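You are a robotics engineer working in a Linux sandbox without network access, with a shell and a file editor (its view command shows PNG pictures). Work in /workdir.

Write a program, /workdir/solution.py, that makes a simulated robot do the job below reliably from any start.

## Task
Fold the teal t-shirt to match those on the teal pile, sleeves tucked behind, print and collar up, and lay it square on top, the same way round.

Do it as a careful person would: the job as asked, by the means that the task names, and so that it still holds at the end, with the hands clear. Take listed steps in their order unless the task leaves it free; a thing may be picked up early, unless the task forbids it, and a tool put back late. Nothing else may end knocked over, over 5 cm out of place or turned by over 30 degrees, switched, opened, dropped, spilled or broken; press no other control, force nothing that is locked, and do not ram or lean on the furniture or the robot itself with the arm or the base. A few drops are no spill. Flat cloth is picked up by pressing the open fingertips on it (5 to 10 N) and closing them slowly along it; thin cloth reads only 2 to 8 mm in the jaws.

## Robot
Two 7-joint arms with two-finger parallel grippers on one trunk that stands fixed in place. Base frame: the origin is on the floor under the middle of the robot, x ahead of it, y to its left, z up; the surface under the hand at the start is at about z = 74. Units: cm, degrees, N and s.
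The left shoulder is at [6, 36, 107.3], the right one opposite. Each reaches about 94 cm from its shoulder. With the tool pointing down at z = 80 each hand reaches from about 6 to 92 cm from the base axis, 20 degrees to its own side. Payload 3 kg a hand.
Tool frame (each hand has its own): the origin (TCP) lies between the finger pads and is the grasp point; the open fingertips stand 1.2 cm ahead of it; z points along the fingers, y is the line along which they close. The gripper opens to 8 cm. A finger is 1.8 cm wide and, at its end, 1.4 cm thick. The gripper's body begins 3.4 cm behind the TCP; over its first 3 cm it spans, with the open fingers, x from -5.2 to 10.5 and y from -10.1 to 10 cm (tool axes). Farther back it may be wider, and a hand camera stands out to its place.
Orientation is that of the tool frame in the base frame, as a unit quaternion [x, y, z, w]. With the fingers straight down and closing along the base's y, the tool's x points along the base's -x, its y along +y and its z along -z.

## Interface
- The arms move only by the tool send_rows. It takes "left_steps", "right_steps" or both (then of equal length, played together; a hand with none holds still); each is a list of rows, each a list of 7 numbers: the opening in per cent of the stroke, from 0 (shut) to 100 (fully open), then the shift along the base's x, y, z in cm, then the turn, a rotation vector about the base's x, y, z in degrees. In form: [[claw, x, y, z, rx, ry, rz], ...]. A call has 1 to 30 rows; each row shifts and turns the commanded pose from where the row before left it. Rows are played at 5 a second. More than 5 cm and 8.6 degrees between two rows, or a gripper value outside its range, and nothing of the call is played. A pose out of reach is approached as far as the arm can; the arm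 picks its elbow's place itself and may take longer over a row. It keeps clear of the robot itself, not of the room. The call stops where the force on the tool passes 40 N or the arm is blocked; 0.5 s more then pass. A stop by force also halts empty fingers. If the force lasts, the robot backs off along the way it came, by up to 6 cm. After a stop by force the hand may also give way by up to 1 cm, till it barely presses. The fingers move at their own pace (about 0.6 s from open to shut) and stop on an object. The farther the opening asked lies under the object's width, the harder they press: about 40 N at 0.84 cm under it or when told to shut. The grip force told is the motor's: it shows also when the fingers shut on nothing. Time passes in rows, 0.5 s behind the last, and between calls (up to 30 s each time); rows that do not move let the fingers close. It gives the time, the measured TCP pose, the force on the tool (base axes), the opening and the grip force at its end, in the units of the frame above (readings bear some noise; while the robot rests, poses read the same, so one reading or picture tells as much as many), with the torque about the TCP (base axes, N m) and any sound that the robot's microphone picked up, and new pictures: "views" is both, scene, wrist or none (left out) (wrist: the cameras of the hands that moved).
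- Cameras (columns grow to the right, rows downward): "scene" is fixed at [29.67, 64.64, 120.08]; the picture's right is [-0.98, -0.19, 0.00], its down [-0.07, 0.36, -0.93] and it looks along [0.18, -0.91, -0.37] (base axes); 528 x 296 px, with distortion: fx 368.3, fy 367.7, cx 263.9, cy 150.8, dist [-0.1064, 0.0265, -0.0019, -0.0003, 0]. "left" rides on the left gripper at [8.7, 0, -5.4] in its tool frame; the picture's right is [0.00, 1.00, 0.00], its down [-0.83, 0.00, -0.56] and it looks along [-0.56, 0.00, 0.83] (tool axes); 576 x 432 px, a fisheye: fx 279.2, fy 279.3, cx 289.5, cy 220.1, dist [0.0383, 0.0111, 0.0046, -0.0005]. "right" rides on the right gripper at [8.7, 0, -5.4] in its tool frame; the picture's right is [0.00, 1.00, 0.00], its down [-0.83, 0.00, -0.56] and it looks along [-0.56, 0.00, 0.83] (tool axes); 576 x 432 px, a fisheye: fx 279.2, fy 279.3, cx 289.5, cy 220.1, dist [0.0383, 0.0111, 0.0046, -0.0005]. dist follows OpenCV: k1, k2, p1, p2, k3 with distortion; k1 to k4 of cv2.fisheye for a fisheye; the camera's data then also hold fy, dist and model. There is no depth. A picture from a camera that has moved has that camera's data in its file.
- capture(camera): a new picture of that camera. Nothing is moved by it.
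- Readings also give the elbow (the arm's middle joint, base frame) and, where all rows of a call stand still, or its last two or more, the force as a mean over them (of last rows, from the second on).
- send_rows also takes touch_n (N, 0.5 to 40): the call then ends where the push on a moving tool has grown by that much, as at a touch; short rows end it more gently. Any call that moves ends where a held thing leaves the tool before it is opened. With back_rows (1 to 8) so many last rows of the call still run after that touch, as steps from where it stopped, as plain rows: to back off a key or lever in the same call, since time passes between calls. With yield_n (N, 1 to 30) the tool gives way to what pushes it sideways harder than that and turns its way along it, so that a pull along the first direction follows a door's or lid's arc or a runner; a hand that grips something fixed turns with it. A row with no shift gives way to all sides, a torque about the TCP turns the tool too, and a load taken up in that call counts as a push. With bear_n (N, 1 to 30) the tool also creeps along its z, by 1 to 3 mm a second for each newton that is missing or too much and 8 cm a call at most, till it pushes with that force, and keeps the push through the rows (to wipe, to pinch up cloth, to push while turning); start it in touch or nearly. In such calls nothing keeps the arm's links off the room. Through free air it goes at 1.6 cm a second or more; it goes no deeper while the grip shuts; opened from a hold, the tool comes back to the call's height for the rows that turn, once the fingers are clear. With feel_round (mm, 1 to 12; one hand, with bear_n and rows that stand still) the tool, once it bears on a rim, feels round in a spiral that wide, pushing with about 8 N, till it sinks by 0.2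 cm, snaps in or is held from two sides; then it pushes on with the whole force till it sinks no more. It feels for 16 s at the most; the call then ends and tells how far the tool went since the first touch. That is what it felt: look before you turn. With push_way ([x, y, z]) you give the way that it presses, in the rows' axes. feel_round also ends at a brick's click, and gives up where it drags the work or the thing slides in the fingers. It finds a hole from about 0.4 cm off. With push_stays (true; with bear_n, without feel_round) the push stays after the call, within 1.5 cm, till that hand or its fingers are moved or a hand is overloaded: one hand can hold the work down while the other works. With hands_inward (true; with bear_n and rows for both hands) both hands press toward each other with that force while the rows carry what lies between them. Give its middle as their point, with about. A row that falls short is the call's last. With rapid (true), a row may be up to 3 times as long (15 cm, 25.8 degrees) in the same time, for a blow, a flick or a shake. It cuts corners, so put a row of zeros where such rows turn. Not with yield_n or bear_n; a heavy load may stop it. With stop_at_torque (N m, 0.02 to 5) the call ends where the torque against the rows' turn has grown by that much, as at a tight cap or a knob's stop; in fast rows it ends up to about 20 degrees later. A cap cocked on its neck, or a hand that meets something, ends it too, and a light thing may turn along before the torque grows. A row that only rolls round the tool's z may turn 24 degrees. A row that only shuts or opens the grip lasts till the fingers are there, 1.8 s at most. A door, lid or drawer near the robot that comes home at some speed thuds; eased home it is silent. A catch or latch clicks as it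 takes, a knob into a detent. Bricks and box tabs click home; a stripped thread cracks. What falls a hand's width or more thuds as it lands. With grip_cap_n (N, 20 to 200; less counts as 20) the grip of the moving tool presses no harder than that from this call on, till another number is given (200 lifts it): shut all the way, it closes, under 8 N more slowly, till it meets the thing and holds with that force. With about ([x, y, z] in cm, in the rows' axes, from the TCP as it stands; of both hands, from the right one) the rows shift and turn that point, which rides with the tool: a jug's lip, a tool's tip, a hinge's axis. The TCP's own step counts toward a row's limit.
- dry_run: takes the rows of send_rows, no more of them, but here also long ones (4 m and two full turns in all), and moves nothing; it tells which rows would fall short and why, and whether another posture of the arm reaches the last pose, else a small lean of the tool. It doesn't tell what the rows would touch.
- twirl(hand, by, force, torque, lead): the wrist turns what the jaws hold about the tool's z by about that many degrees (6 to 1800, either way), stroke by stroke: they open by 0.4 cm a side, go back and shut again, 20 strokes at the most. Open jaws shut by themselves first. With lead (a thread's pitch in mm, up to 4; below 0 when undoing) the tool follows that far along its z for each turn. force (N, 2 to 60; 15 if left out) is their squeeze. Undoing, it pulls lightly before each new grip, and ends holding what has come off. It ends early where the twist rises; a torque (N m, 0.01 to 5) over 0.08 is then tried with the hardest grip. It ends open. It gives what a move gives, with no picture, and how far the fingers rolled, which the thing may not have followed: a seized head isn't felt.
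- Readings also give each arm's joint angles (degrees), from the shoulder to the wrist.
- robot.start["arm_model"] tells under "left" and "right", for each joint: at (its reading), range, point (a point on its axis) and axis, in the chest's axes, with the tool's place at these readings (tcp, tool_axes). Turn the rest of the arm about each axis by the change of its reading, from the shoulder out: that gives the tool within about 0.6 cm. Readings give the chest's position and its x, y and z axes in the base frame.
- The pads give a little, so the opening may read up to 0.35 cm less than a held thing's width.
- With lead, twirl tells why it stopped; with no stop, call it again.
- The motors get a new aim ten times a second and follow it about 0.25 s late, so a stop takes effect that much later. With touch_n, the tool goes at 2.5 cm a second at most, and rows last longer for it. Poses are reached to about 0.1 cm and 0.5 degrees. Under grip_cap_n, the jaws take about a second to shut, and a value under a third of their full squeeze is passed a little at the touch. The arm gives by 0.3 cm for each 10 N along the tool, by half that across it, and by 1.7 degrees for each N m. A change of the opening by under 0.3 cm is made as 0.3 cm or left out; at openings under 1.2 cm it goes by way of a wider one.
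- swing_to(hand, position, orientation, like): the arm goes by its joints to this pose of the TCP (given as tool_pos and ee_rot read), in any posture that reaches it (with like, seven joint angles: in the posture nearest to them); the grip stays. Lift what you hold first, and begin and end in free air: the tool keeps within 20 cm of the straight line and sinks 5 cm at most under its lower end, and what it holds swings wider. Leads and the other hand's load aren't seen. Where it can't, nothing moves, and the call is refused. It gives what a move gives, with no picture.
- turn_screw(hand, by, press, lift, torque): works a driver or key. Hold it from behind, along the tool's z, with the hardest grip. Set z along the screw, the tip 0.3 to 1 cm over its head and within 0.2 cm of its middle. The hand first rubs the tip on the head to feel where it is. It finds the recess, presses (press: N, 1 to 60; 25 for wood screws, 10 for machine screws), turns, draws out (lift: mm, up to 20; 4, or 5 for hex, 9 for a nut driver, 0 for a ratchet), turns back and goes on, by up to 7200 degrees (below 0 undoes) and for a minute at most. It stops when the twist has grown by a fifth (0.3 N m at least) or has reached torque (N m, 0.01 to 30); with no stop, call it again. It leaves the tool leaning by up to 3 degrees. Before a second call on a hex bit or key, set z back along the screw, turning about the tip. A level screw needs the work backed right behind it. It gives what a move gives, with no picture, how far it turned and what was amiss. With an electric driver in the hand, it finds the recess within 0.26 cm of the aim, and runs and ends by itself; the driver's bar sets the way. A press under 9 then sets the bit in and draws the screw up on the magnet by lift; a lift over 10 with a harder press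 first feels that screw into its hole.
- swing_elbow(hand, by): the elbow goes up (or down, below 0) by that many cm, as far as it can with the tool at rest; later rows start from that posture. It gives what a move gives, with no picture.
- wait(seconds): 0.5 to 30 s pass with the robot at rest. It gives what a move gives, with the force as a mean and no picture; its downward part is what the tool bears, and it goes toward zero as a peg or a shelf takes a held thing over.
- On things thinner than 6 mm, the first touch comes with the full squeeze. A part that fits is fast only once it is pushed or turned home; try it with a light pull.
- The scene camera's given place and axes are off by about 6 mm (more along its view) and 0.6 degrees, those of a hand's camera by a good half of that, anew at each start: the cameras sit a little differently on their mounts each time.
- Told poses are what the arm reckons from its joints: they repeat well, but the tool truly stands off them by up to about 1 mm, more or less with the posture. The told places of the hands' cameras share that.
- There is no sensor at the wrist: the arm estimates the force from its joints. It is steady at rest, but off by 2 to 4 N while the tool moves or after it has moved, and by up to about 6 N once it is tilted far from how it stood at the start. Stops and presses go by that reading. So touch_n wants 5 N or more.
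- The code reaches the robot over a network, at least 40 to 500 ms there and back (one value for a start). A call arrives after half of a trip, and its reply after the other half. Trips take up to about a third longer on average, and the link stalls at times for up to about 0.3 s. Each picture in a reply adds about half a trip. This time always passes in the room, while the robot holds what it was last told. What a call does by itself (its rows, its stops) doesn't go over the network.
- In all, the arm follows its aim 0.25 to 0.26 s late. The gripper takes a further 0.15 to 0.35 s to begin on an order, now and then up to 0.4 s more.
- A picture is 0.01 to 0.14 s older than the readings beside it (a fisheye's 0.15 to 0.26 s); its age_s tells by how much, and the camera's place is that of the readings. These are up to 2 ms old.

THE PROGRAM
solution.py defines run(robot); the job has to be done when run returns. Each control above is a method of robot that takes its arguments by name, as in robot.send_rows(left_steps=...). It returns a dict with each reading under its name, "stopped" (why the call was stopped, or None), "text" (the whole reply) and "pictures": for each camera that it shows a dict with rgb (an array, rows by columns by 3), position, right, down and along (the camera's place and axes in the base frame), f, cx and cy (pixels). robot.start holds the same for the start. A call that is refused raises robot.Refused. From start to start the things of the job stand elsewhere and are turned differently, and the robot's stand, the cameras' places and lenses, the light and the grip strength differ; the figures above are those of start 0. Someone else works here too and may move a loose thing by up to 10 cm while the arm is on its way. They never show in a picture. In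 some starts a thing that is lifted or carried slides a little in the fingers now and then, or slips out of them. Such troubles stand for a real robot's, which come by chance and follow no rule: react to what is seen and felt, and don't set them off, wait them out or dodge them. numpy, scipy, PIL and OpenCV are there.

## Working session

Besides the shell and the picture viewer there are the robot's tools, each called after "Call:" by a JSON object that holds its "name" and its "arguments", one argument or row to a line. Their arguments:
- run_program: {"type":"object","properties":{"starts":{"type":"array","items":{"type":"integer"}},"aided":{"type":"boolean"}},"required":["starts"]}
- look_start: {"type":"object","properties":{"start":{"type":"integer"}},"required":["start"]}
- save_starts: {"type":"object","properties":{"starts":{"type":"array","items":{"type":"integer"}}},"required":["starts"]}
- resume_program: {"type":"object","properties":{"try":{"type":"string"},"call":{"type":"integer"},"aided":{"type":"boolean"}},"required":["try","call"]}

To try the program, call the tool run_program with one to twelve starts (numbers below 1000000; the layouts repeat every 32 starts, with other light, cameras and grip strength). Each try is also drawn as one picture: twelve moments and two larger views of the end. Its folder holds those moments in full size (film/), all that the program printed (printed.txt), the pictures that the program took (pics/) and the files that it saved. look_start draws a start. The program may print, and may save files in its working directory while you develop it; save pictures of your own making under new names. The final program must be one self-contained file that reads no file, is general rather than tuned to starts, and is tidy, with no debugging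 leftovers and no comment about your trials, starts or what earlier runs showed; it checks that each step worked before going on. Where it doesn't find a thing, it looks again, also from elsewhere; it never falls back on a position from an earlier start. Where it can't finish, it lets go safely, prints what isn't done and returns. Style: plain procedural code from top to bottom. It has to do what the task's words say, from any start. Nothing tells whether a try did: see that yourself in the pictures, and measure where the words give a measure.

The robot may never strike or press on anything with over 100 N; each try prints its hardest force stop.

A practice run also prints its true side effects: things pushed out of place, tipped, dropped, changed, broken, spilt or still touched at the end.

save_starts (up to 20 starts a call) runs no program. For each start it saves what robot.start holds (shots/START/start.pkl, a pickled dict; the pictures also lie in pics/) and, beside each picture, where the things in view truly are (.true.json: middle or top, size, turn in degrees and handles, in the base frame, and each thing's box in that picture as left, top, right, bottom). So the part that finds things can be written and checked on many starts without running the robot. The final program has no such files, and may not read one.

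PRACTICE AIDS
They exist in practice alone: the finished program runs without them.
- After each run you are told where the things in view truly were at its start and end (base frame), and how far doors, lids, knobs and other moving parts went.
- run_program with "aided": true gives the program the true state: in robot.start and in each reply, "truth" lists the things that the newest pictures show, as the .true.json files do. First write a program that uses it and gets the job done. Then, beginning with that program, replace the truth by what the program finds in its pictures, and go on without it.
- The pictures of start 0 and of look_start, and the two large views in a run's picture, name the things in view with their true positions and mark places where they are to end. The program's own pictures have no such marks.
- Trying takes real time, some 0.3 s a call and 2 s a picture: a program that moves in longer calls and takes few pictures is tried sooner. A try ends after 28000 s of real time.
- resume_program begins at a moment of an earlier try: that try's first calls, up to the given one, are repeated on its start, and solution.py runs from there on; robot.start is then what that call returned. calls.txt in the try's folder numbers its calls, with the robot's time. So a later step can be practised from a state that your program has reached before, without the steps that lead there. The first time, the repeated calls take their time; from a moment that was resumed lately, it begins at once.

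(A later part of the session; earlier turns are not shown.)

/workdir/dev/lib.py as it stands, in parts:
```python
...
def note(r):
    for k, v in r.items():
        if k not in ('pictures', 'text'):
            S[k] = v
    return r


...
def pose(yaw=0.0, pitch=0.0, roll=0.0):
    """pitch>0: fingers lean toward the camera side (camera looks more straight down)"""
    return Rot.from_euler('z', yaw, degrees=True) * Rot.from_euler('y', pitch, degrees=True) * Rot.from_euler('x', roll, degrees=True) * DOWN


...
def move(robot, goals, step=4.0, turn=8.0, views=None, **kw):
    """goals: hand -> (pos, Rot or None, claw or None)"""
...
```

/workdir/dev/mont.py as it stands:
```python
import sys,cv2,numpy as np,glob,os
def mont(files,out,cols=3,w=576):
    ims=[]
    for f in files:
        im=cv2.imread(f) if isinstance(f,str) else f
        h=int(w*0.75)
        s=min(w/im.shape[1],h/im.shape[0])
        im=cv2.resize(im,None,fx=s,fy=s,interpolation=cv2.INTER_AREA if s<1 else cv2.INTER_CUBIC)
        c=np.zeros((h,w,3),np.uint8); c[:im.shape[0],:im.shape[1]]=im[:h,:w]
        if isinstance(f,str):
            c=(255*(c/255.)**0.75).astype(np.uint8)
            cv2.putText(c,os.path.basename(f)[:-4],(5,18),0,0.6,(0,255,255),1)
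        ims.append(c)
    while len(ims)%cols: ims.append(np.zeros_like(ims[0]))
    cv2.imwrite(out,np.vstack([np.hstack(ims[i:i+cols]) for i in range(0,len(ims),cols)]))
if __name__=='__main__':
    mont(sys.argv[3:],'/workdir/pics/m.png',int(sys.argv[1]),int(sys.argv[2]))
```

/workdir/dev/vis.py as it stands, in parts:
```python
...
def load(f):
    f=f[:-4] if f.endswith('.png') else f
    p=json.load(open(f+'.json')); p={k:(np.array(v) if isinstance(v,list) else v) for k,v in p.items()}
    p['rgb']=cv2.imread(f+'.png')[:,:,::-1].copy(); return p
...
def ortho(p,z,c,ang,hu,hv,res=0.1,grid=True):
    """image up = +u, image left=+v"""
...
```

```bash
cd /workdir/runs; ls; cat 004*/printed.txt | cut -c1-330
```

```text
002_start1
003_start0
004_start0
004_start13
004_start14
{'w': 3.0, 'out': 0.0, 'un': 2.5, 'uf': 31, 'f': 6, 'vf': 9.3, 'k': 0.85, 'ze': 1.2, 'roll': 0}
above t=3.0 l p=[56.77, 25.38, 86.07] F=[0.3, -0.1, 2.4] w=3.02 g=0 r p=[29.63, 13.71, 86.02] F=[2.2, -1.4, -0.7] w=3.00 g=0 wall 1
low t=4.7 l p=[56.74, 25.57, 75.95] F=[0.3, -0.2, 1.9] w=3.02 g=0 r p=[29.65, 13.75, 75.98] F=[1.3, 0.5, -0.8] w=3.00 g=0 wall 3
pinched t=8.3 l p=[56.95, 24.29, 75.44] F=[-0.7, 1.2, 5.8] w=0.29 g=19 r p=[29.86, 12.56, 75.49] F=[1.5, 2.8, 5.8] w=0.42 g=25 wall 18
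[{'name': 'teal band t-shirt', 'centre': [52.2, 2.1, 74.2], 'corners': [[27.6, 13.0, 74.4], [31.6, -17.5, 74.2], [67.2, -21.1, 74.2], [62.0, 25.3, 74.9]], 'top_z': 75.7, 'own_corners': [[31.6, -17.5, 74.2], [27.6, 13.0, 74.4], [59.8, 26.6, 74.2], [67.2, -21.1, 74.2]], 'lies_open': 1.0, 'neck': [72.2, 5.2, 74.2]}]
arc t=11.1 l p=[58.6, 12.13, 86.07] F=[-2.2, -0.1, 1.6] w=0.28 g=19 r p=[30.53, 7.79, 79.41] F=[0.8, -0.1, -2.0] w=0.41 g=25 wall 42
arc t=14.0 l p=[60.52, 0.21, 76.74] F=[-0.7, -0.2, 2.8] w=0.28 g=19 r p=[31.11, 3.68, 76.71] F=[0.8, -0.6, 0.7] w=0.41 g=25 wall 70
released t=17.4 l p=[60.78, -1.77, 80.7] F=[-1.4, -0.6, 2.1] w=2.38 g=0 r p=[31.4, 1.7, 80.7] F=[2.3, 0.0, -1.7] w=2.41 g=0 wall 88
[{'name': 'teal band t-shirt', 'centre': [52.5, -1.4, 74.4], 'corners': [[28.0, 7.5, 75.2], [31.6, -17.5, 74.2], [67.2, -21.1, 74.2], [72.8, 10.8, 74.2]], 'top_z': 76.8, 'own_corners': [[31.6, -17.5, 74.2], [28.6, 1.6, 75.9], [61.7, 2.3, 76.5], [67.2, -21.1, 74.2]], 'lies_open': 0.77, 'neck': [72.1, 5.2, 74.2]}]
look t=22.2 l p=[44.07, 7.95, 115.96] F=[1.0, -1.1, 2.6] w=8.00 g=0 r p=[39.94, -40.15, 108.01] F=[1.6, 0.1, -1.2] w=8.00 g=0 wall 94
above t=25.1 l p=[34.07, -16.16, 86.08] F=[-1.4, -0.7, 3.8] w=3.05 g=0 r p=[63.5, -19.43, 85.96] F=[0.9, -1.5, 0.3] w=3.05 g=0 wall 96
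low t=26.8 l p=[34.12, -16.28, 75.93] F=[0.4, -1.0, 0.5] w=3.05 g=0 r p=[63.41, -19.56, 76.05] F=[1.5, -0.6, -0.5] w=3.05 g=0 wall 97
pinched t=30.3 l p=[33.98, -15.06, 75.42] F=[-0.2, -2.2, 5.3] w=0.35 g=33 r p=[63.4, -18.3, 75.47] F=[2.0, -3.7, 7.5] w=0.18 g=26 wall 114
[{'name': 'teal band t-shirt', 'centre': [52.5, -1.7, 74.5], 'corners': [[28.1, 7.2, 75.2], [31.8, -16.0, 74.5], [68.8, -16.4, 75.2], [72.9, 10.3, 74.2]], 'top_z': 76.8, 'own_corners': [[31.8, -16.0, 74.5], [28.6, 1.2, 75.9], [61.6, 1.8, 76.4], [65.3, -19.3, 75.1]], 'lies_open': 0.74, 'neck': [72.1, 4.7, 74.2]}]
arc t=33.1 l p=[33.22, -10.3, 79.53] F=[2.1, -1.2, 0.8] w=0.35 g=34 r p=[61.26, -6.25, 85.96] F=[0.4, -2.0, -2.2] w=0.18 g=26 wall 137
arc t=36.1 l p=[32.61, -6.14, 76.78] F=[-0.9, -2.0, 1.1] w=0.35 g=33 r p=[59.65, 5.67, 76.65] F=[1.3, -1.3, 1.9] w=0.18 g=26 wall 155
released t=39.3 l p=[32.29, -4.05, 80.7] F=[-1.8, -0.8, 1.6] w=2.35 g=0 r p=[59.3, 7.67, 80.61] F=[1.6, -0.5, -0.4] w=2.38 g=0 wall 168
[{'name': 'teal band t-shirt', 'centre': [52.0, 1.0, 74.8], 'corners': [[28.0, 7.2, 75.2], [30.5, -10.6, 74.8], [72.5, -4.5, 74.8], [71.2, 11.5, 74.8]], 'top_z': 78.8, 'own_corners': [[30.1, -4.7, 75.7], [28.6, 1.2, 75.9], [61.5, 2.3, 75.2], [61.0, 4.0, 75.9]], 'lies_open': 0.52, 'neck': [72.0, 4.5, 74.2]}]
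look t=42.7 l p=[32.44, -3.93, 92.35] F=[0.4, -2.0, 2.7] w=8.00 g=0 r p=[57.98, 4.32, 93.18] F=[0.8, -0.5, -0.1] w=8.00 g=0 wall 171
{'w': 3.0, 'out': -0.7, 'un': 2.5, 'uf': 31, 'f': 6, 'vf': 9.3, 'k': 0.85, 'ze': 1.2, 'roll': 20}
above t=3.5 l p=[61.24, 22.59, 85.92] F=[1.9, -0.4, 0.2] w=2.97 g=0 r p=[32.58, 15.22, 86.02] F=[0.1, -0.9, 0.6] w=3.04 g=0 wall 1
low t=5.2 l p=[61.2, 22.48, 76.11] F=[-0.4, -0.7, 1.2] w=2.97 g=0 r p=[32.61, 15.31, 76.02] F=[-0.2, -2.5, -0.1] w=3.04 g=0 wall 3
pinched t=8.8 l p=[61.2, 21.24, 75.5] F=[-0.7, 1.7, 6.3] w=0.33 g=27 r p=[32.64, 14.07, 75.39] F=[0.4, 2.7, 5.6] w=0.37 g=28 wall 25
[{'name': 'teal band t-shirt', 'centre': [52.9, 0.8, 74.2], 'corners': [[29.4, -15.2, 74.2], [63.9, -24.5, 74.2], [66.1, 22.1, 75.0], [30.5, 15.6, 74.2]], 'top_z': 75.6, 'own_corners': [[29.4, -15.2, 74.2], [30.5, 15.6, 74.2], [64.6, 22.9, 74.5], [63.9, -24.5, 74.2]], 'lies_open': 1.0, 'neck': [73.1, 0.6, 74.2]}]
arc t=12.5 l p=[60.96, 9.45, 85.41] F=[-1.3, -0.9, -1.3] w=0.31 g=26 r p=[32.48, 9.69, 78.83] F=[-0.6, 0.1, 0.7] w=0.35 g=26 wall 58
arc t=16.3 l p=[60.89, -1.97, 76.66] F=[-0.1, -1.7, 0.3] w=0.29 g=26 r p=[32.47, 6.1, 76.62] F=[0.0, 0.2, 1.6] w=0.35 g=26 wall 86
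released t=19.7 l p=[60.85, -3.98, 80.67] F=[0.5, -0.1, -0.6] w=2.40 g=0 r p=[32.42, 4.08, 80.61] F=[0.8, 0.1, -0.3] w=2.35 g=0 wall 102
STOPPED stopped in row 7 (right hand): the arm was blocked (forearm on something outside); the commanded pose is now the measured one
[{'name': 'teal band t-shirt', 'centre': [52.6, -2.5, 74.4], 'corners': [[29.4, -15.2, 74.2], [63.9, -24.4, 74.2], [73.1, 8.0, 74.4], [29.8, 9.4, 74.2]], 'top_z': 76.6, 'own_corners': [[29.4, -15.2, 74.2], [30.0, 5.3, 76.6], [63.8, -1.6, 76.0], [63.9, -24.4, 74.2]], 'lies_open': 0.77, 'neck': [72.9, 0.8, 74.2]}]
look t=23.3 l p=[54.01, 0.63, 101.88] F=[0.2, -0.8, 1.1] w=7.96 g=0 r p=[35.27, -13.13, 98.34] F=[0.2, -1.2, -0.6] w=7.96 g=0 wall 108
STOPPED stopped in row 4 (right hand): the force on the tool passed its limit at 40 N (the readings are from after the stop); the commanded pose is now the measured one
above t=25.1 l p=[47.53, -3.66, 96.76] F=[-0.9, -0.5, 0.6] w=3.01 g=0 r p=[42.85, -15.86, 94.47] F=[-0.4, -1.8, 0.3] w=3.83 g=3 wall 109
STOPPED stopped in row 3 (left hand): the force on the tool passed its limit at 47 N (the readings are from after the stop) (hand on the other arm); the commanded pose is now the measured one
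low t=26.4 l p=[46.19, -4.63, 93.68] F=[-8.0, -2.2, 0.6] w=3.01 g=0 r p=[44.05, -16.6, 91.52] F=[-2.2, -0.8, 1.6] w=3.04 g=0 wall 110
pinched t=30.0 l p=[46.55, -2.53, 91.4] F=[2.0, -0.3, 1.5] w=0.00 g=31 r p=[44.24, -14.92, 89.8] F=[-2.6, -1.9, 0.0] w=0.00 g=30 wall 114
[{'name': 'teal band t-shirt', 'centre': [52.6, -2.5, 74.4], 'corners': [[29.4, -15.2, 74.2], [63.9, -24.4, 74.2], [73.1, 8.0, 74.4], [29.8, 9.4, 74.2]], 'top_z': 76.6, 'own_corners': [[29.4, -15.2, 74.2], [30.0, 5.3, 76.6], [63.8, -1.6, 76.0], [63.9, -24.4, 74.2]], 'lies_open': 0.77, 'neck': [72.9, 0.8, 74.2]}]
Traceback (most recent call last):
  File "solution.py", line 151, in run
    side(robot, F, -1, V)
    ~~~~^^^^^^^^^^^^^^^^^
  File "solution.py", line 135, in side
    r = play(robot, paths, views='both')
  File "solution.py", line 51, in play
    r = note(robot.send_rows(**args, **kw))
             ~~~~~~~~~~~~~~~^^^^^^^^^^^^^^
Refused: row 1 steps farther than a row can; nothing moved
{'w': 2.2, 'out': 0.3, 'un': 2.5, 'uf': 31, 'f': 6, 'vf': 9.3, 'k': 0.85, 'ze': 1.2, 'roll': 0}
above t=3.3 l p=[58.42, 27.39, 86.03] F=[0.7, -0.3, 0.4] w=2.19 g=0 r p=[30.25, 18.94, 86.11] F=[-1.6, -0.3, -0.7] w=2.22 g=0 wall 1
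low t=5.1 l p=[58.5, 27.3, 75.97] F=[0.0, -0.5, 0.5] w=2.19 g=0 r p=[30.24, 18.74, 75.98] F=[-0.6, 0.2, 1.1] w=2.22 g=0 wall 3
pinched t=8.5 l p=[58.59, 26.45, 75.52] F=[1.0, 2.3, 4.1] w=0.18 g=22 r p=[30.28, 17.92, 75.45] F=[1.1, 1.4, 5.2] w=0.18 g=28 wall 19
[{'name': 'teal band t-shirt', 'centre': [51.3, 4.0, 74.2], 'corners': [[27.9, 18.4, 74.2], [28.6, -13.2, 74.2], [63.5, -20.8, 74.3], [63.8, 26.1, 74.8]], 'top_z': 75.6, 'own_corners': [[28.6, -13.2, 74.2], [28.6, 18.5, 74.9], [61.6, 28.2, 74.6], [63.5, -20.8, 74.3]], 'lies_open': 1.0, 'neck': [71.5, 4.7, 74.2]}]
arc t=11.2 l p=[58.8, 13.09, 86.93] F=[0.7, 1.3, -0.1] w=0.18 g=22 r p=[30.45, 12.09, 80.38] F=[-1.6, 0.7, -1.8] w=0.18 g=28 wall 32
arc t=14.1 l p=[59.38, 0.13, 76.75] F=[-0.4, -0.3, 1.0] w=0.18 g=21 r p=[30.58, 6.83, 76.77] F=[-1.6, -0.8, -0.7] w=0.18 g=28 wall 45
released t=17.5 l p=[59.42, -1.86, 80.77] F=[-0.1, 0.8, -1.6] w=2.37 g=0 r p=[30.62, 4.82, 80.7] F=[-1.7, 1.0, -1.3] w=2.37 g=0 wall 59
[{'name': 'teal band t-shirt', 'centre': [51.2, 0.7, 74.5], 'corners': [[27.9, 12.0, 75.3], [28.6, -13.2, 74.2], [63.5, -20.7, 74.2], [71.2, 12.1, 74.5]], 'top_z': 78.2, 'own_corners': [[28.6, -13.2, 74.2], [28.5, 5.6, 76.3], [57.3, 3.0, 75.5], [63.5, -20.7, 74.2]], 'lies_open': 0.78, 'neck': [71.4, 4.8, 74.2]}]
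look t=22.1 l p=[44.02, 8.08, 116.03] F=[0.2, 1.1, 0.4] w=8.01 g=0 r p=[39.96, -39.82, 108.07] F=[-1.2, 1.3, -0.1] w=8.01 g=0 wall 66
above t=25.0 l p=[31.31, -12.85, 86.08] F=[0.5, -0.2, -0.2] w=2.22 g=0 r p=[60.06, -19.63, 85.89] F=[-0.7, -0.6, -1.9] w=2.22 g=0 wall 68
low t=26.6 l p=[31.28, -12.87, 75.9] F=[0.5, -0.4, -0.3] w=2.22 g=0 r p=[59.97, -19.66, 75.99] F=[-1.5, 0.5, 0.3] w=2.22 g=0 wall 70
pinched t=30.0 l p=[31.31, -12.02, 75.49] F=[-1.3, -2.5, 5.6] w=0.18 g=0 r p=[60.08, -18.77, 75.48] F=[-1.6, -0.2, 6.6] w=0.18 g=29 wall 86
[{'name': 'teal band t-shirt', 'centre': [51.2, 0.4, 74.5], 'corners': [[27.8, 11.3, 75.3], [28.7, -13.4, 74.2], [63.7, -19.5, 74.7], [71.2, 11.6, 74.5]], 'top_z': 78.2, 'own_corners': [[28.7, -13.4, 74.2], [28.4, 4.7, 75.8], [57.2, 2.6, 75.5], [62.8, -20.3, 74.6]], 'lies_open': 0.77, 'neck': [71.3, 4.4, 74.2]}]
arc t=32.8 l p=[30.93, -6.18, 80.44] F=[0.7, -0.5, -0.5] w=0.00 g=22 r p=[59.47, -5.34, 86.98] F=[-1.5, -0.5, 0.1] w=0.18 g=28 wall 97
arc t=35.6 l p=[30.91, -0.82, 76.73] F=[-0.1, -0.5, 0.1] w=0.00 g=22 r p=[59.08, 7.79, 76.76] F=[-1.0, -1.4, 0.2] w=0.18 g=28 wall 110
released t=38.7 l p=[30.93, 1.15, 80.72] F=[0.8, -0.5, -1.7] w=2.40 g=0 r p=[58.99, 9.72, 80.64] F=[-0.2, 0.3, -0.8] w=2.37 g=0 wall 127
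[{'name': 'teal band t-shirt', 'centre': [50.9, 3.1, 74.8], 'corners': [[27.8, 11.2, 75.3], [28.7, -8.0, 74.2], [71.3, -3.8, 74.5], [71.2, 11.6, 74.5]], 'top_z': 79.1, 'own_corners': [[28.2, -3.7, 75.9], [28.5, 4.6, 75.8], [57.2, 2.0, 75.4], [60.5, 7.3, 77.4]], 'lies_open': 0.53, 'neck': [71.3, 4.4, 74.2]}]
look t=41.4 l p=[31.66, 1.58, 93.39] F=[-0.4, -0.5, -1.1] w=8.01 g=0 r p=[57.67, 6.2, 93.22] F=[-0.2, 0.1, 0.0] w=8.01 g=0 wall 130
```

```bash
cd /workdir/runs; ls 004_start0/pics/*.png | xargs -n1 basename | tr '\n' ' '; cd 004_start0/pics; python3 /workdir/dev/mont.py 4 480 001_left.png 001_right.png 002_left.png 002_right.png 003_left.png 003_right.png 004_left.png 004_right.png 002_scene.png 003_scene.png 005_left.png 010_scene.png
```

```text
000_left.png 000_right.png 000_scene.png 003_left.png 003_right.png 005_left.png 005_right.png 005_scene.png 006_left.png 006_right.png 006_scene.png 008_left.png 008_right.png 010_left.png 010_right.png 010_scene.png 013_left.png 013_right.png 015_left.png 015_right.png 015_scene.png 016_left.png 016_right.png 016_scene.png 018_left.png 018_right.png 020_left.png 020_right.png 020_scene.png [ WARN:0@0.008] global loadsave.cpp:275 findDecoder imread_('001_left.png'): can't open/read file: check file path/integrity
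Traceback (most recent call last):
  File "/workdir/dev/mont.py", line 17, in <module>
    mont(sys.argv[3:],'/workdir/pics/m.png',int(sys.argv[1]),int(sys.argv[2]))
    ~~~~^^^^^^^^^^^^^^^^^^^^^^^^^^^^^^^^^^^^^^^^^^^^^^^^^^^^^^^^^^^^^^^^^^^^^^
  File "/workdir/dev/mont.py", line 7, in mont
    s=min(w/im.shape[1],h/im.shape[0])
            ^^^^^^^^
AttributeError: 'NoneType' object has no attribute 'shape'
```

View /workdir/pics/m.png

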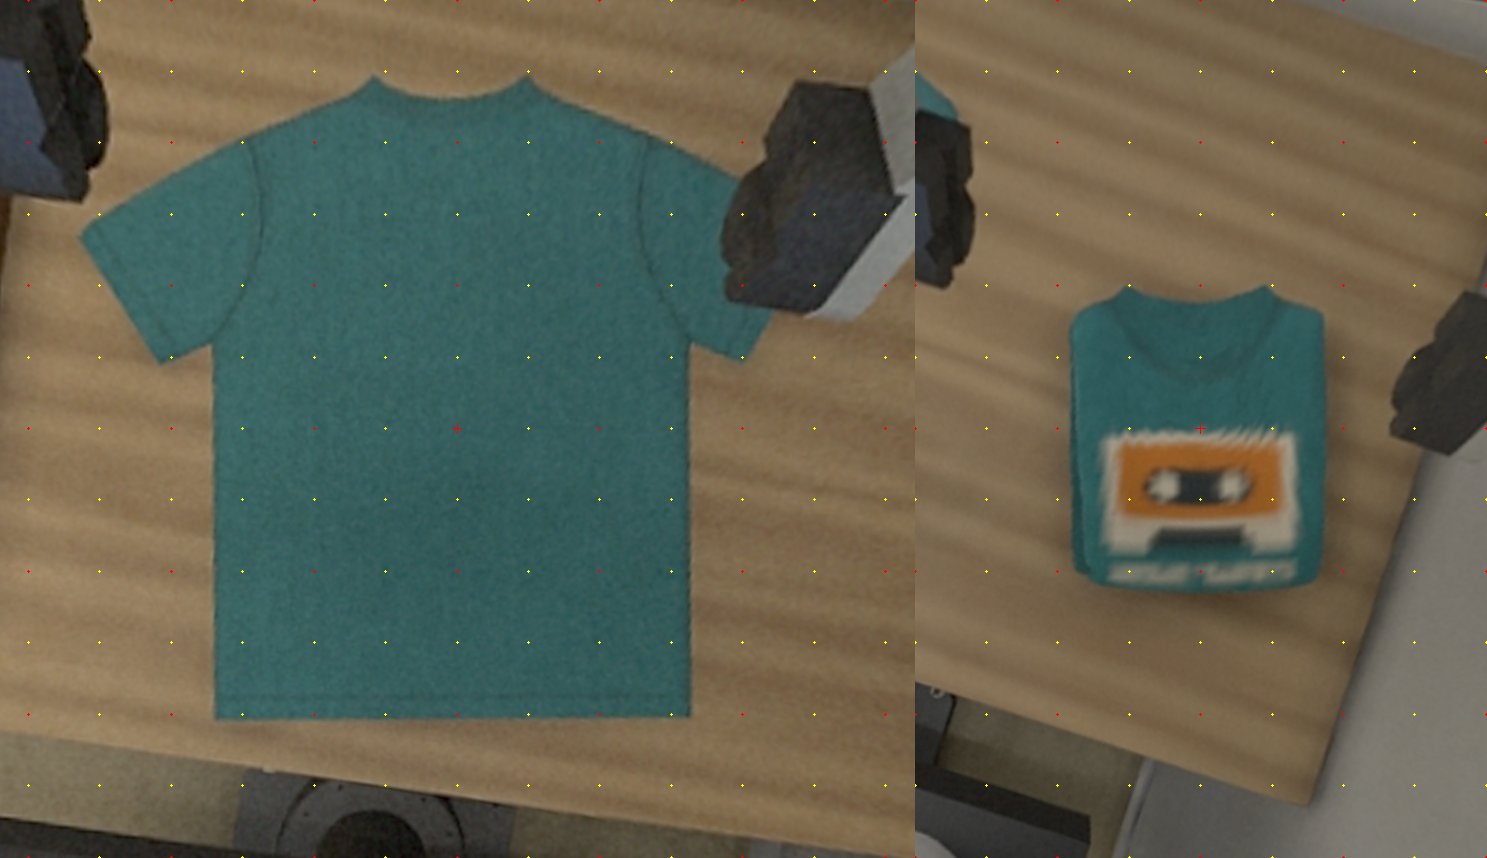

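View /workdir/runs/004_start13/film.png

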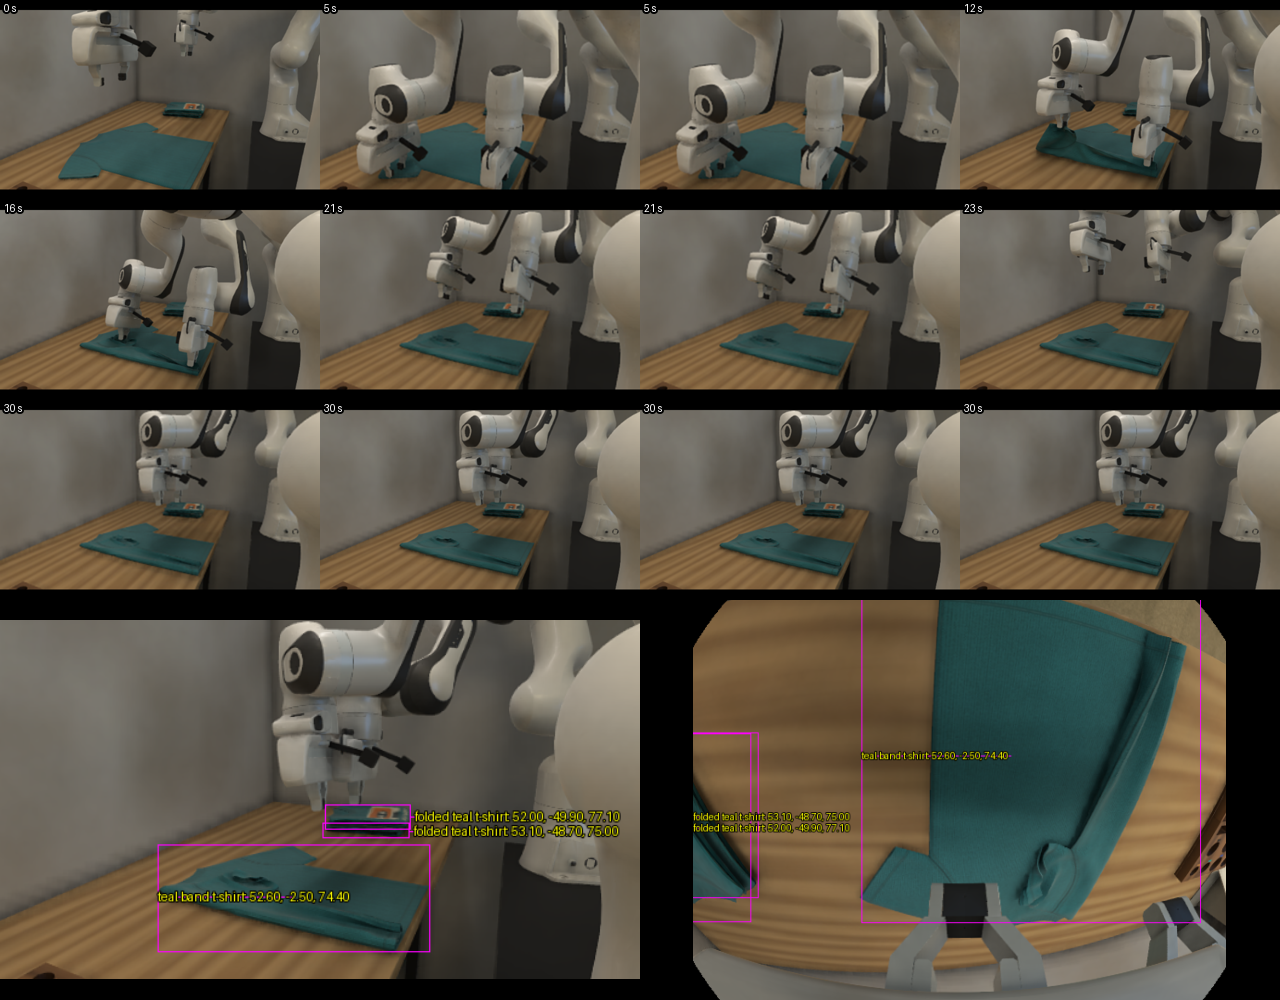

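```bash
cd /workdir/runs; cd 004_start0/pics; python3 /workdir/dev/mont.py 4 480 003_left.png 003_right.png 005_left.png 005_right.png 006_left.png 006_right.png 008_left.png 008_right.png 010_left.png 020_left.png ../../004_start14/pics/010_left.png ../../004_start14/pics/020_left.png
```

```text
(no output)
```

View /workdir/pics/m.png

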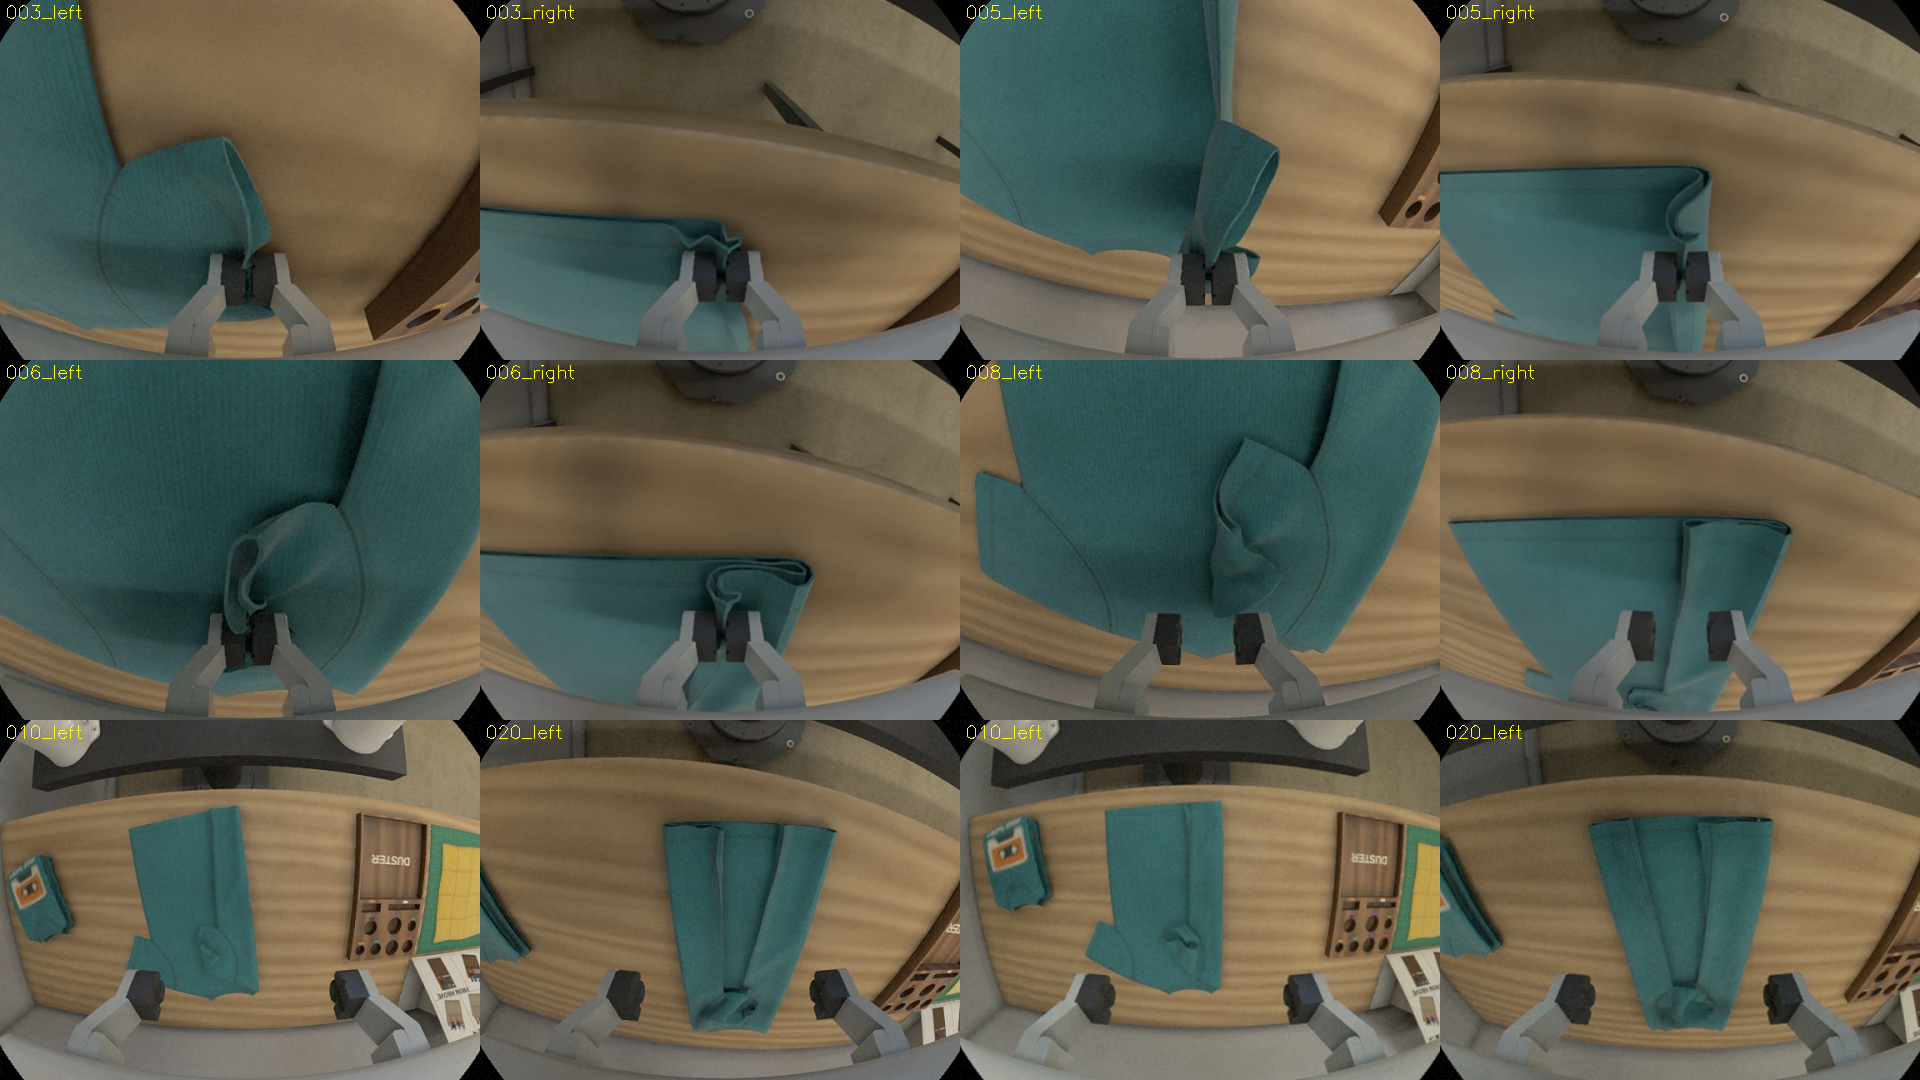

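```bash
cd /workdir/dev; cat ../runs/004_start13/calls.txt; cat > e3.py <<'EOF'

def run(robot):
    note(robot.start)
    print(robot.start['text'])
    robot.capture(camera='scene')
    r = move(robot, {'left': ([60, 25, 110], pose(0), 100)})
    r = note(robot.swing_to(hand='left', position=[62, 22, 112], orientation=[float(v) for v in pose(25, 125).as_quat()]))
    robot.capture(camera='left')
    print(r['text'][-900:])
EOF
cat lib.py e3.py > ../solution.py
```

```text
1 3.5 s send_rows
2 5.2 s send_rows
3 8.8 s send_rows
4 12.5 s send_rows
5 16.3 s send_rows
6 18.0 s send_rows
7 19.7 s send_rows
8 21.3 s send_rows
9 23.3 s send_rows
10 25.1 s send_rows
11 26.4 s send_rows
12 30.0 s send_rows
```

Call:
{"name": "resume_program", "arguments": {
  "try": "004_start13",
  "call": 10
}}

```text
start 13: the program crashed; ended at 29 s after 3 calls; force stops 1, the hardest at 40 N; side effects: none; picture: runs/005_start13/film.png
truly, at the start (base frame, cm): teal band t-shirt middle [53.0, 0.6, 74.2], its own corners (two of the hem, then the upper outer ends) [[29.7, -15.8, 74.2], [30.1, 17.5, 74.2], [64.8, 25.7, 74.3], [64.2, -24.8, 74.3]], the middle of its top edge [73.3, 0.3, 74.2], 100% lying open; cleaning caddy middle [50.6, 44.0, 75.3], turned -90.0 degrees; folded teal t-shirt middle [52.0, -49.9, 77.1], turned -80.0 degrees; folded teal t-shirt middle [53.1, -48.7, 75.0], turned -83.0 degrees
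truly, at the end (base frame, cm): teal band t-shirt middle [52.6, -2.5, 74.4], its own corners (two of the hem, then the upper outer ends) [[29.4, -15.2, 74.2], [30.0, 5.3, 76.6], [63.8, -1.6, 76.0], [63.9, -24.4, 74.2]], the middle of its top edge [72.9, 0.8, 74.2], 77% lying open; folded teal t-shirt middle [52.0, -49.9, 77.1], turned -80.0 degrees; folded teal t-shirt middle [53.1, -48.7, 75.0], turned -83.0 degrees; cleaning caddy middle [50.6, 44.0, 75.3], turned -90.0 degrees
time_s: 25.1
left_tool_pos: [47.54, -3.65, 96.76]
left_ee_rot: [0.001, 0.996, 0.073, -0.054]
left_wrist_force: [-0.9, -0.5, 0.6]
left_wrist_torque: [0.24, -0.06, 0.04]
left_grip_width: 3.01
left_grip_force: 0.1
left_joint angles: [39.3, 16.5, 5.2, 110.6, -3.4, 63.3, 46.0]
left_elbow: [18.61, 24.72, 135.3]
right_tool_pos: [42.85, -15.86, 94.48]
right_ee_rot: [0.003, 0.995, 0.078, -0.061]
right_wrist_force: [-0.4, -1.8, 0.3]
right_wrist_torque: [0.16, 0.0, 0.15]
right_grip_width: 3.83
right_grip_force: 3.8
right_joint angles: [-79.0, 36.7, 101.4, 147.6, -33.7, 48.8, 50.6]
right_elbow: [17.31, -51.67, 133.58]
left joints allow a turn about the tool's z of: [260.0, -70.0]
right joints allow a turn about the tool's z of: [90.0, -280.0]
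the right forearm leant on something, up to 25 N
chest position: [-0.03, 0.01, 107.3]
chest axes: [[1.0, 0.0, 0.0002], [0.0, 1.0, -0.0001], [-0.0002, 0.0001, 1.0]]
stops so far: 2, the hardest at 40 N
stopped in row 4 (right hand): the force on the tool passed its limit at 40 N (the readings are from after the stop); the commanded pose is now the measured one
Traceback (most recent call last):
  File "solution.py", line 87, in run
    r = note(robot.swing_to(hand='left', position=[62, 22, 112], orientation=[float(v) for v in pose(25, 125).as_quat()]))
             ~~~~~~~~~~~~~~^^^^^^^^^^^^^^^^^^^^^^^^^^^^^^^^^^^^^^^^^^^^^^^^^^^^^^^^^^^^^^^^^^^^^^^^^^^^^^^^^^^^^^^^^^^^^^
Refused: it found no way there; nothing moved
```

```bash
cd /workdir/dev; cat > t_col.py <<'EOF'
from vis import *
import pickle
out=[]
for s in range(16):
    for c in ('left','right'):
        p=pickle.load(open(f'../shots/{s}/start.pkl','rb'))['pictures'][c]
        T=json.load(open(f'../shots/{s}/pics/000_{c}.true.json'))['things']
        f=cv2.GaussianBlur(p['rgb'].astype('f4'),(0,0),1.0)
        R,G,B=f[...,0],f[...,1],f[...,2]
        t=((G+B)/2-R)/((G+B)/2+R+8)
        m=t>0.12
        gb=(G-B)/(G+B+8)
        print(s,c,'teal t',np.percentile(t[m],[5,50,95]).round(2),'gb',np.percentile(gb[m],[2,50,98]).round(2),'rgb',np.median(f[m],0).round(),'wood',np.median(t[t<-0.08]).round(2),np.median(f[t<-0.08],0).round(),'hand',f[425,288].round())
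        v=np.clip(t*300+128,0,255).astype('u1'); v=cv2.applyColorMap(v,cv2.COLORMAP_JET)
        out.append(cv2.resize(v,(240,180)))
cv2.imwrite('../pics/m.png',np.vstack([np.hstack(out[i:i+8]) for i in range(0,32,8)]))
EOF
python3 t_col.py
```

```text
0 left teal t [0.21 0.32 0.34] gb [-0.    0.01  0.17] rgb [31. 64. 63.] wood -0.21 [97. 74. 49.] hand [94. 89. 82.]
0 right teal t [0.26 0.33 0.38] gb [-0.01  0.    0.03] rgb [28. 60. 60.] wood -0.2 [92. 71. 47.] hand [78. 73. 65.]
1 left teal t [0.19 0.29 0.31] gb [0.01 0.03 0.19] rgb [43. 83. 78.] wood -0.24 [124.  92.  58.] hand [103. 101.  95.]
1 right teal t [0.21 0.28 0.37] gb [0.02 0.03 0.06] rgb [46. 89. 84.] wood -0.22 [121.  93.  58.] hand [120. 118. 110.]
2 left teal t [0.24 0.31 0.34] gb [-0.01  0.    0.17] rgb [37. 74. 73.] wood -0.21 [115.  89.  58.] hand [117. 115. 108.]
2 right teal t [0.27 0.37 0.41] gb [-0.04 -0.02  0.01] rgb [39. 86. 91.] wood -0.14 [108.  93.  66.] hand [115. 126. 128.]
3 left teal t [0.23 0.34 0.36] gb [0.   0.01 0.17] rgb [34. 73. 70.] wood -0.2 [103.  83.  53.] hand [107. 107.  95.]
3 right teal t [0.23 0.31 0.4 ] gb [0.01 0.02 0.05] rgb [40. 80. 77.] wood -0.2 [107.  85.  54.] hand [104. 102.  92.]
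4 left teal t [0.26 0.38 0.39] gb [-0.06 -0.04  0.13] rgb [36. 80. 86.] wood -0.15 [108.  91.  66.] hand [100. 108. 111.]
4 right teal t [0.25 0.34 0.41] gb [-0.04 -0.02 -0.  ] rgb [36. 75. 80.] wood -0.18 [100.  80.  56.] hand [108. 108. 106.]
5 left teal t [0.23 0.34 0.36] gb [0.01 0.02 0.18] rgb [28. 63. 60.] wood -0.2 [90. 72. 46.] hand [73. 74. 64.]
5 right teal t [0.18 0.25 0.34] gb [0.05 0.06 0.08] rgb [31. 57. 50.] wood -0.12 [85. 65. 44.] hand [90. 79. 68.]
6 left teal t [0.24 0.36 0.38] gb [-0.02 -0.01  0.15] rgb [31. 71. 71.] wood -0.16 [101.  85.  57.] hand [109. 116. 113.]
6 right teal t [0.24 0.32 0.4 ] gb [0.   0.01 0.04] rgb [27. 57. 56.] wood -0.22 [81. 61. 39.] hand [82. 79. 72.]
7 left teal t [0.22 0.33 0.35] gb [-0.    0.02  0.19] rgb [33. 70. 67.] wood -0.21 [107.  83.  53.] hand [118. 118. 105.]
7 right teal t [0.22 0.3  0.38] gb [-0.    0.02  0.04] rgb [34. 66. 65.] wood -0.23 [97. 73. 47.] hand [116. 111. 104.]
8 left teal t [0.26 0.32 0.34] gb [-0.01  0.    0.16] rgb [44. 89. 89.] wood -0.21 [139. 109.  73.] hand [131. 127. 114.]
8 right teal t [0.24 0.33 0.38] gb [-0.02 -0.    0.03] rgb [37. 77. 77.] wood -0.2 [106.  83.  55.] hand [140. 141. 134.]
9 left teal t [0.24 0.31 0.34] gb [-0.02  0.    0.17] rgb [47. 92. 92.] wood -0.2 [137. 109.  73.] hand [125. 121. 108.]
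9 right teal t [0.32 0.37 0.43] gb [-0.03 -0.01  0.01] rgb [34. 79. 82.] wood -0.16 [104.  87.  61.] hand [96. 98. 87.]
10 left teal t [0.21 0.32 0.33] gb [-0.    0.01  0.17] rgb [40. 81. 79.] wood -0.21 [123.  95.  63.] hand [111. 107.  98.]
10 right teal t [0.22 0.3  0.36] gb [0.   0.01 0.04] rgb [38. 74. 72.] wood -0.22 [105.  80.  51.] hand [82. 79. 73.]
11 left teal t [0.23 0.33 0.34] gb [0.   0.01 0.17] rgb [43. 90. 87.] wood -0.19 [126. 101.  66.] hand [112. 111. 100.]
11 right teal t [0.25 0.33 0.4 ] gb [-0.    0.01  0.03] rgb [37. 77. 76.] wood -0.2 [103.  82.  53.] hand [92. 88. 77.]
12 left teal t [0.22 0.31 0.33] gb [0.01 0.02 0.18] rgb [37. 73. 70.] wood -0.22 [106.  81.  52.] hand [74. 71. 60.]
12 right teal t [0.22 0.29 0.35] gb [0.01 0.02 0.04] rgb [36. 69. 67.] wood -0.23 [100.  76.  49.] hand [99. 89. 78.]
13 left teal t [0.23 0.34 0.36] gb [-0.01 -0.01  0.16] rgb [33. 69. 70.] wood -0.2 [98. 78. 51.] hand [64. 62. 55.]
13 right teal t [0.25 0.33 0.38] gb [-0.02 -0.02  0.02] rgb [35. 73. 75.] wood -0.19 [101.  80.  55.] hand [86. 83. 78.]
14 left teal t [0.23 0.32 0.34] gb [0.   0.02 0.18] rgb [35. 73. 70.] wood -0.21 [110.  85.  55.] hand [114. 112.  99.]
14 right teal t [0.24 0.31 0.38] gb [0.01 0.02 0.04] rgb [40. 80. 77.] wood -0.21 [113.  88.  56.] hand [122. 122. 113.]
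15 left teal t [0.23 0.34 0.35] gb [-0.    0.01  0.17] rgb [44. 94. 91.] wood -0.19 [124. 102.  67.] hand [124. 127. 119.]
15 right teal t [0.29 0.36 0.42] gb [-0.03 -0.02  0.01] rgb [32. 71. 74.] wood -0.17 [84. 70. 48.] hand [90. 97. 97.]
```

View /workdir/pics/m.png

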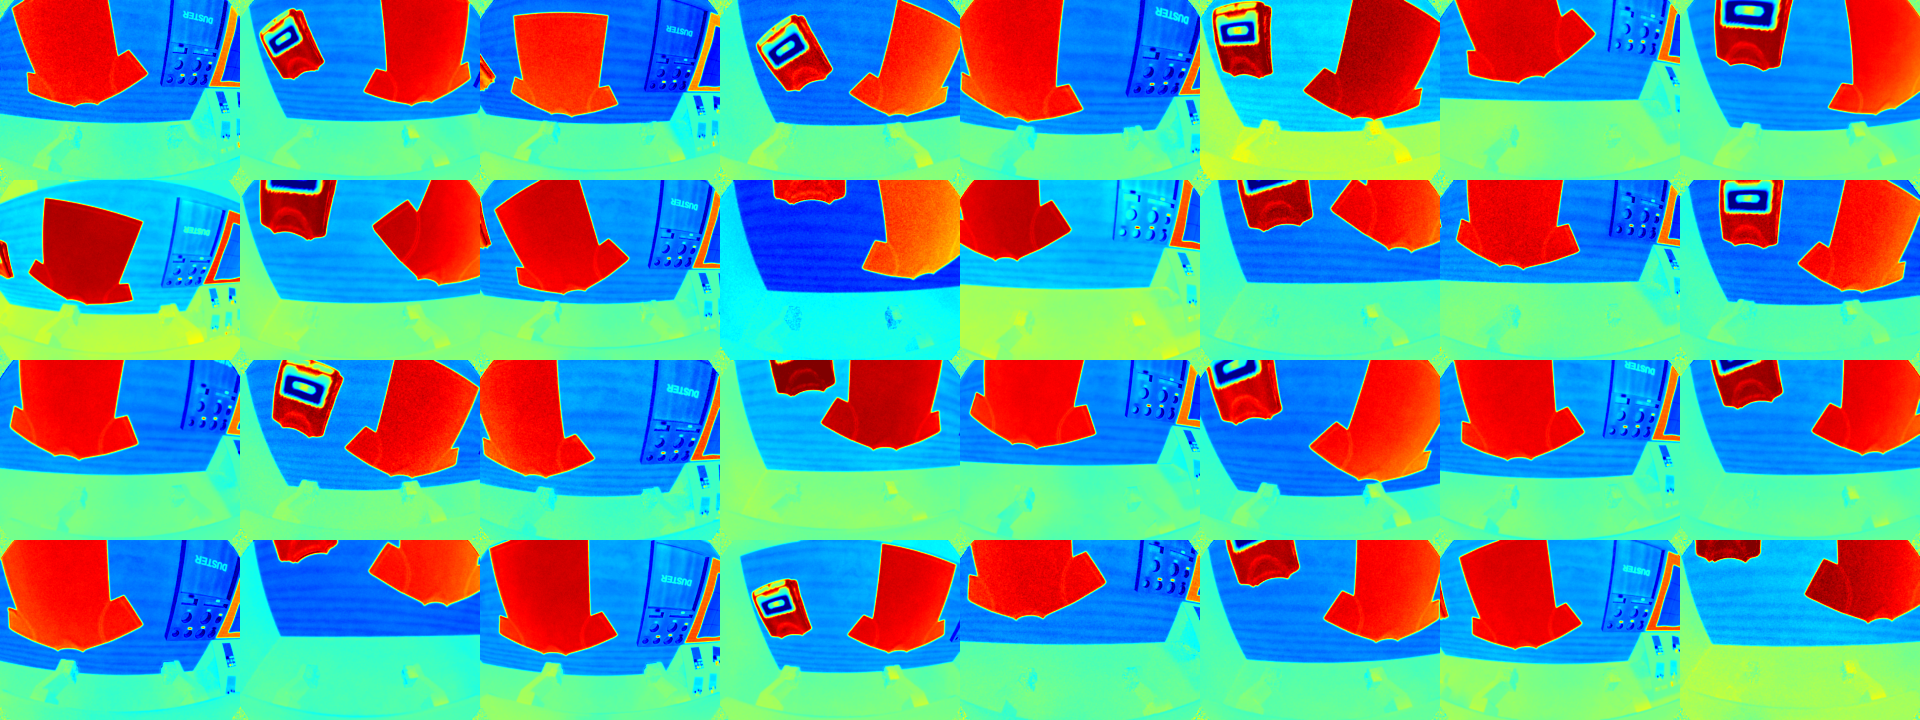

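```bash
cd /workdir/dev; python3 -c "
from vis import *
out=[]
for s in (1,4,13,0,2,6):
    p=load(f'../shots/{s}/pics/000_right')
    A=ortho(p,74,[60,-30],0,45,45,0.15)
    for x in range(80,101,5): cv2.putText(A,str(x),(300,int((105-x)/0.15)+4),0,0.4,(255,255,255),1)
    for y in range(-70,-49,5): cv2.putText(A,str(-y),(int((15-y)/0.15)-8,300),0,0.4,(255,255,255),1)
    cv2.putText(A,str(s),(5,20),0,0.7,(0,255,255),2)
    out.append(A)
cv2.imwrite('../pics/m.png',np.vstack([np.hstack(out[:3]),np.hstack(out[3:])]))
"
```

```text
(no output)
```

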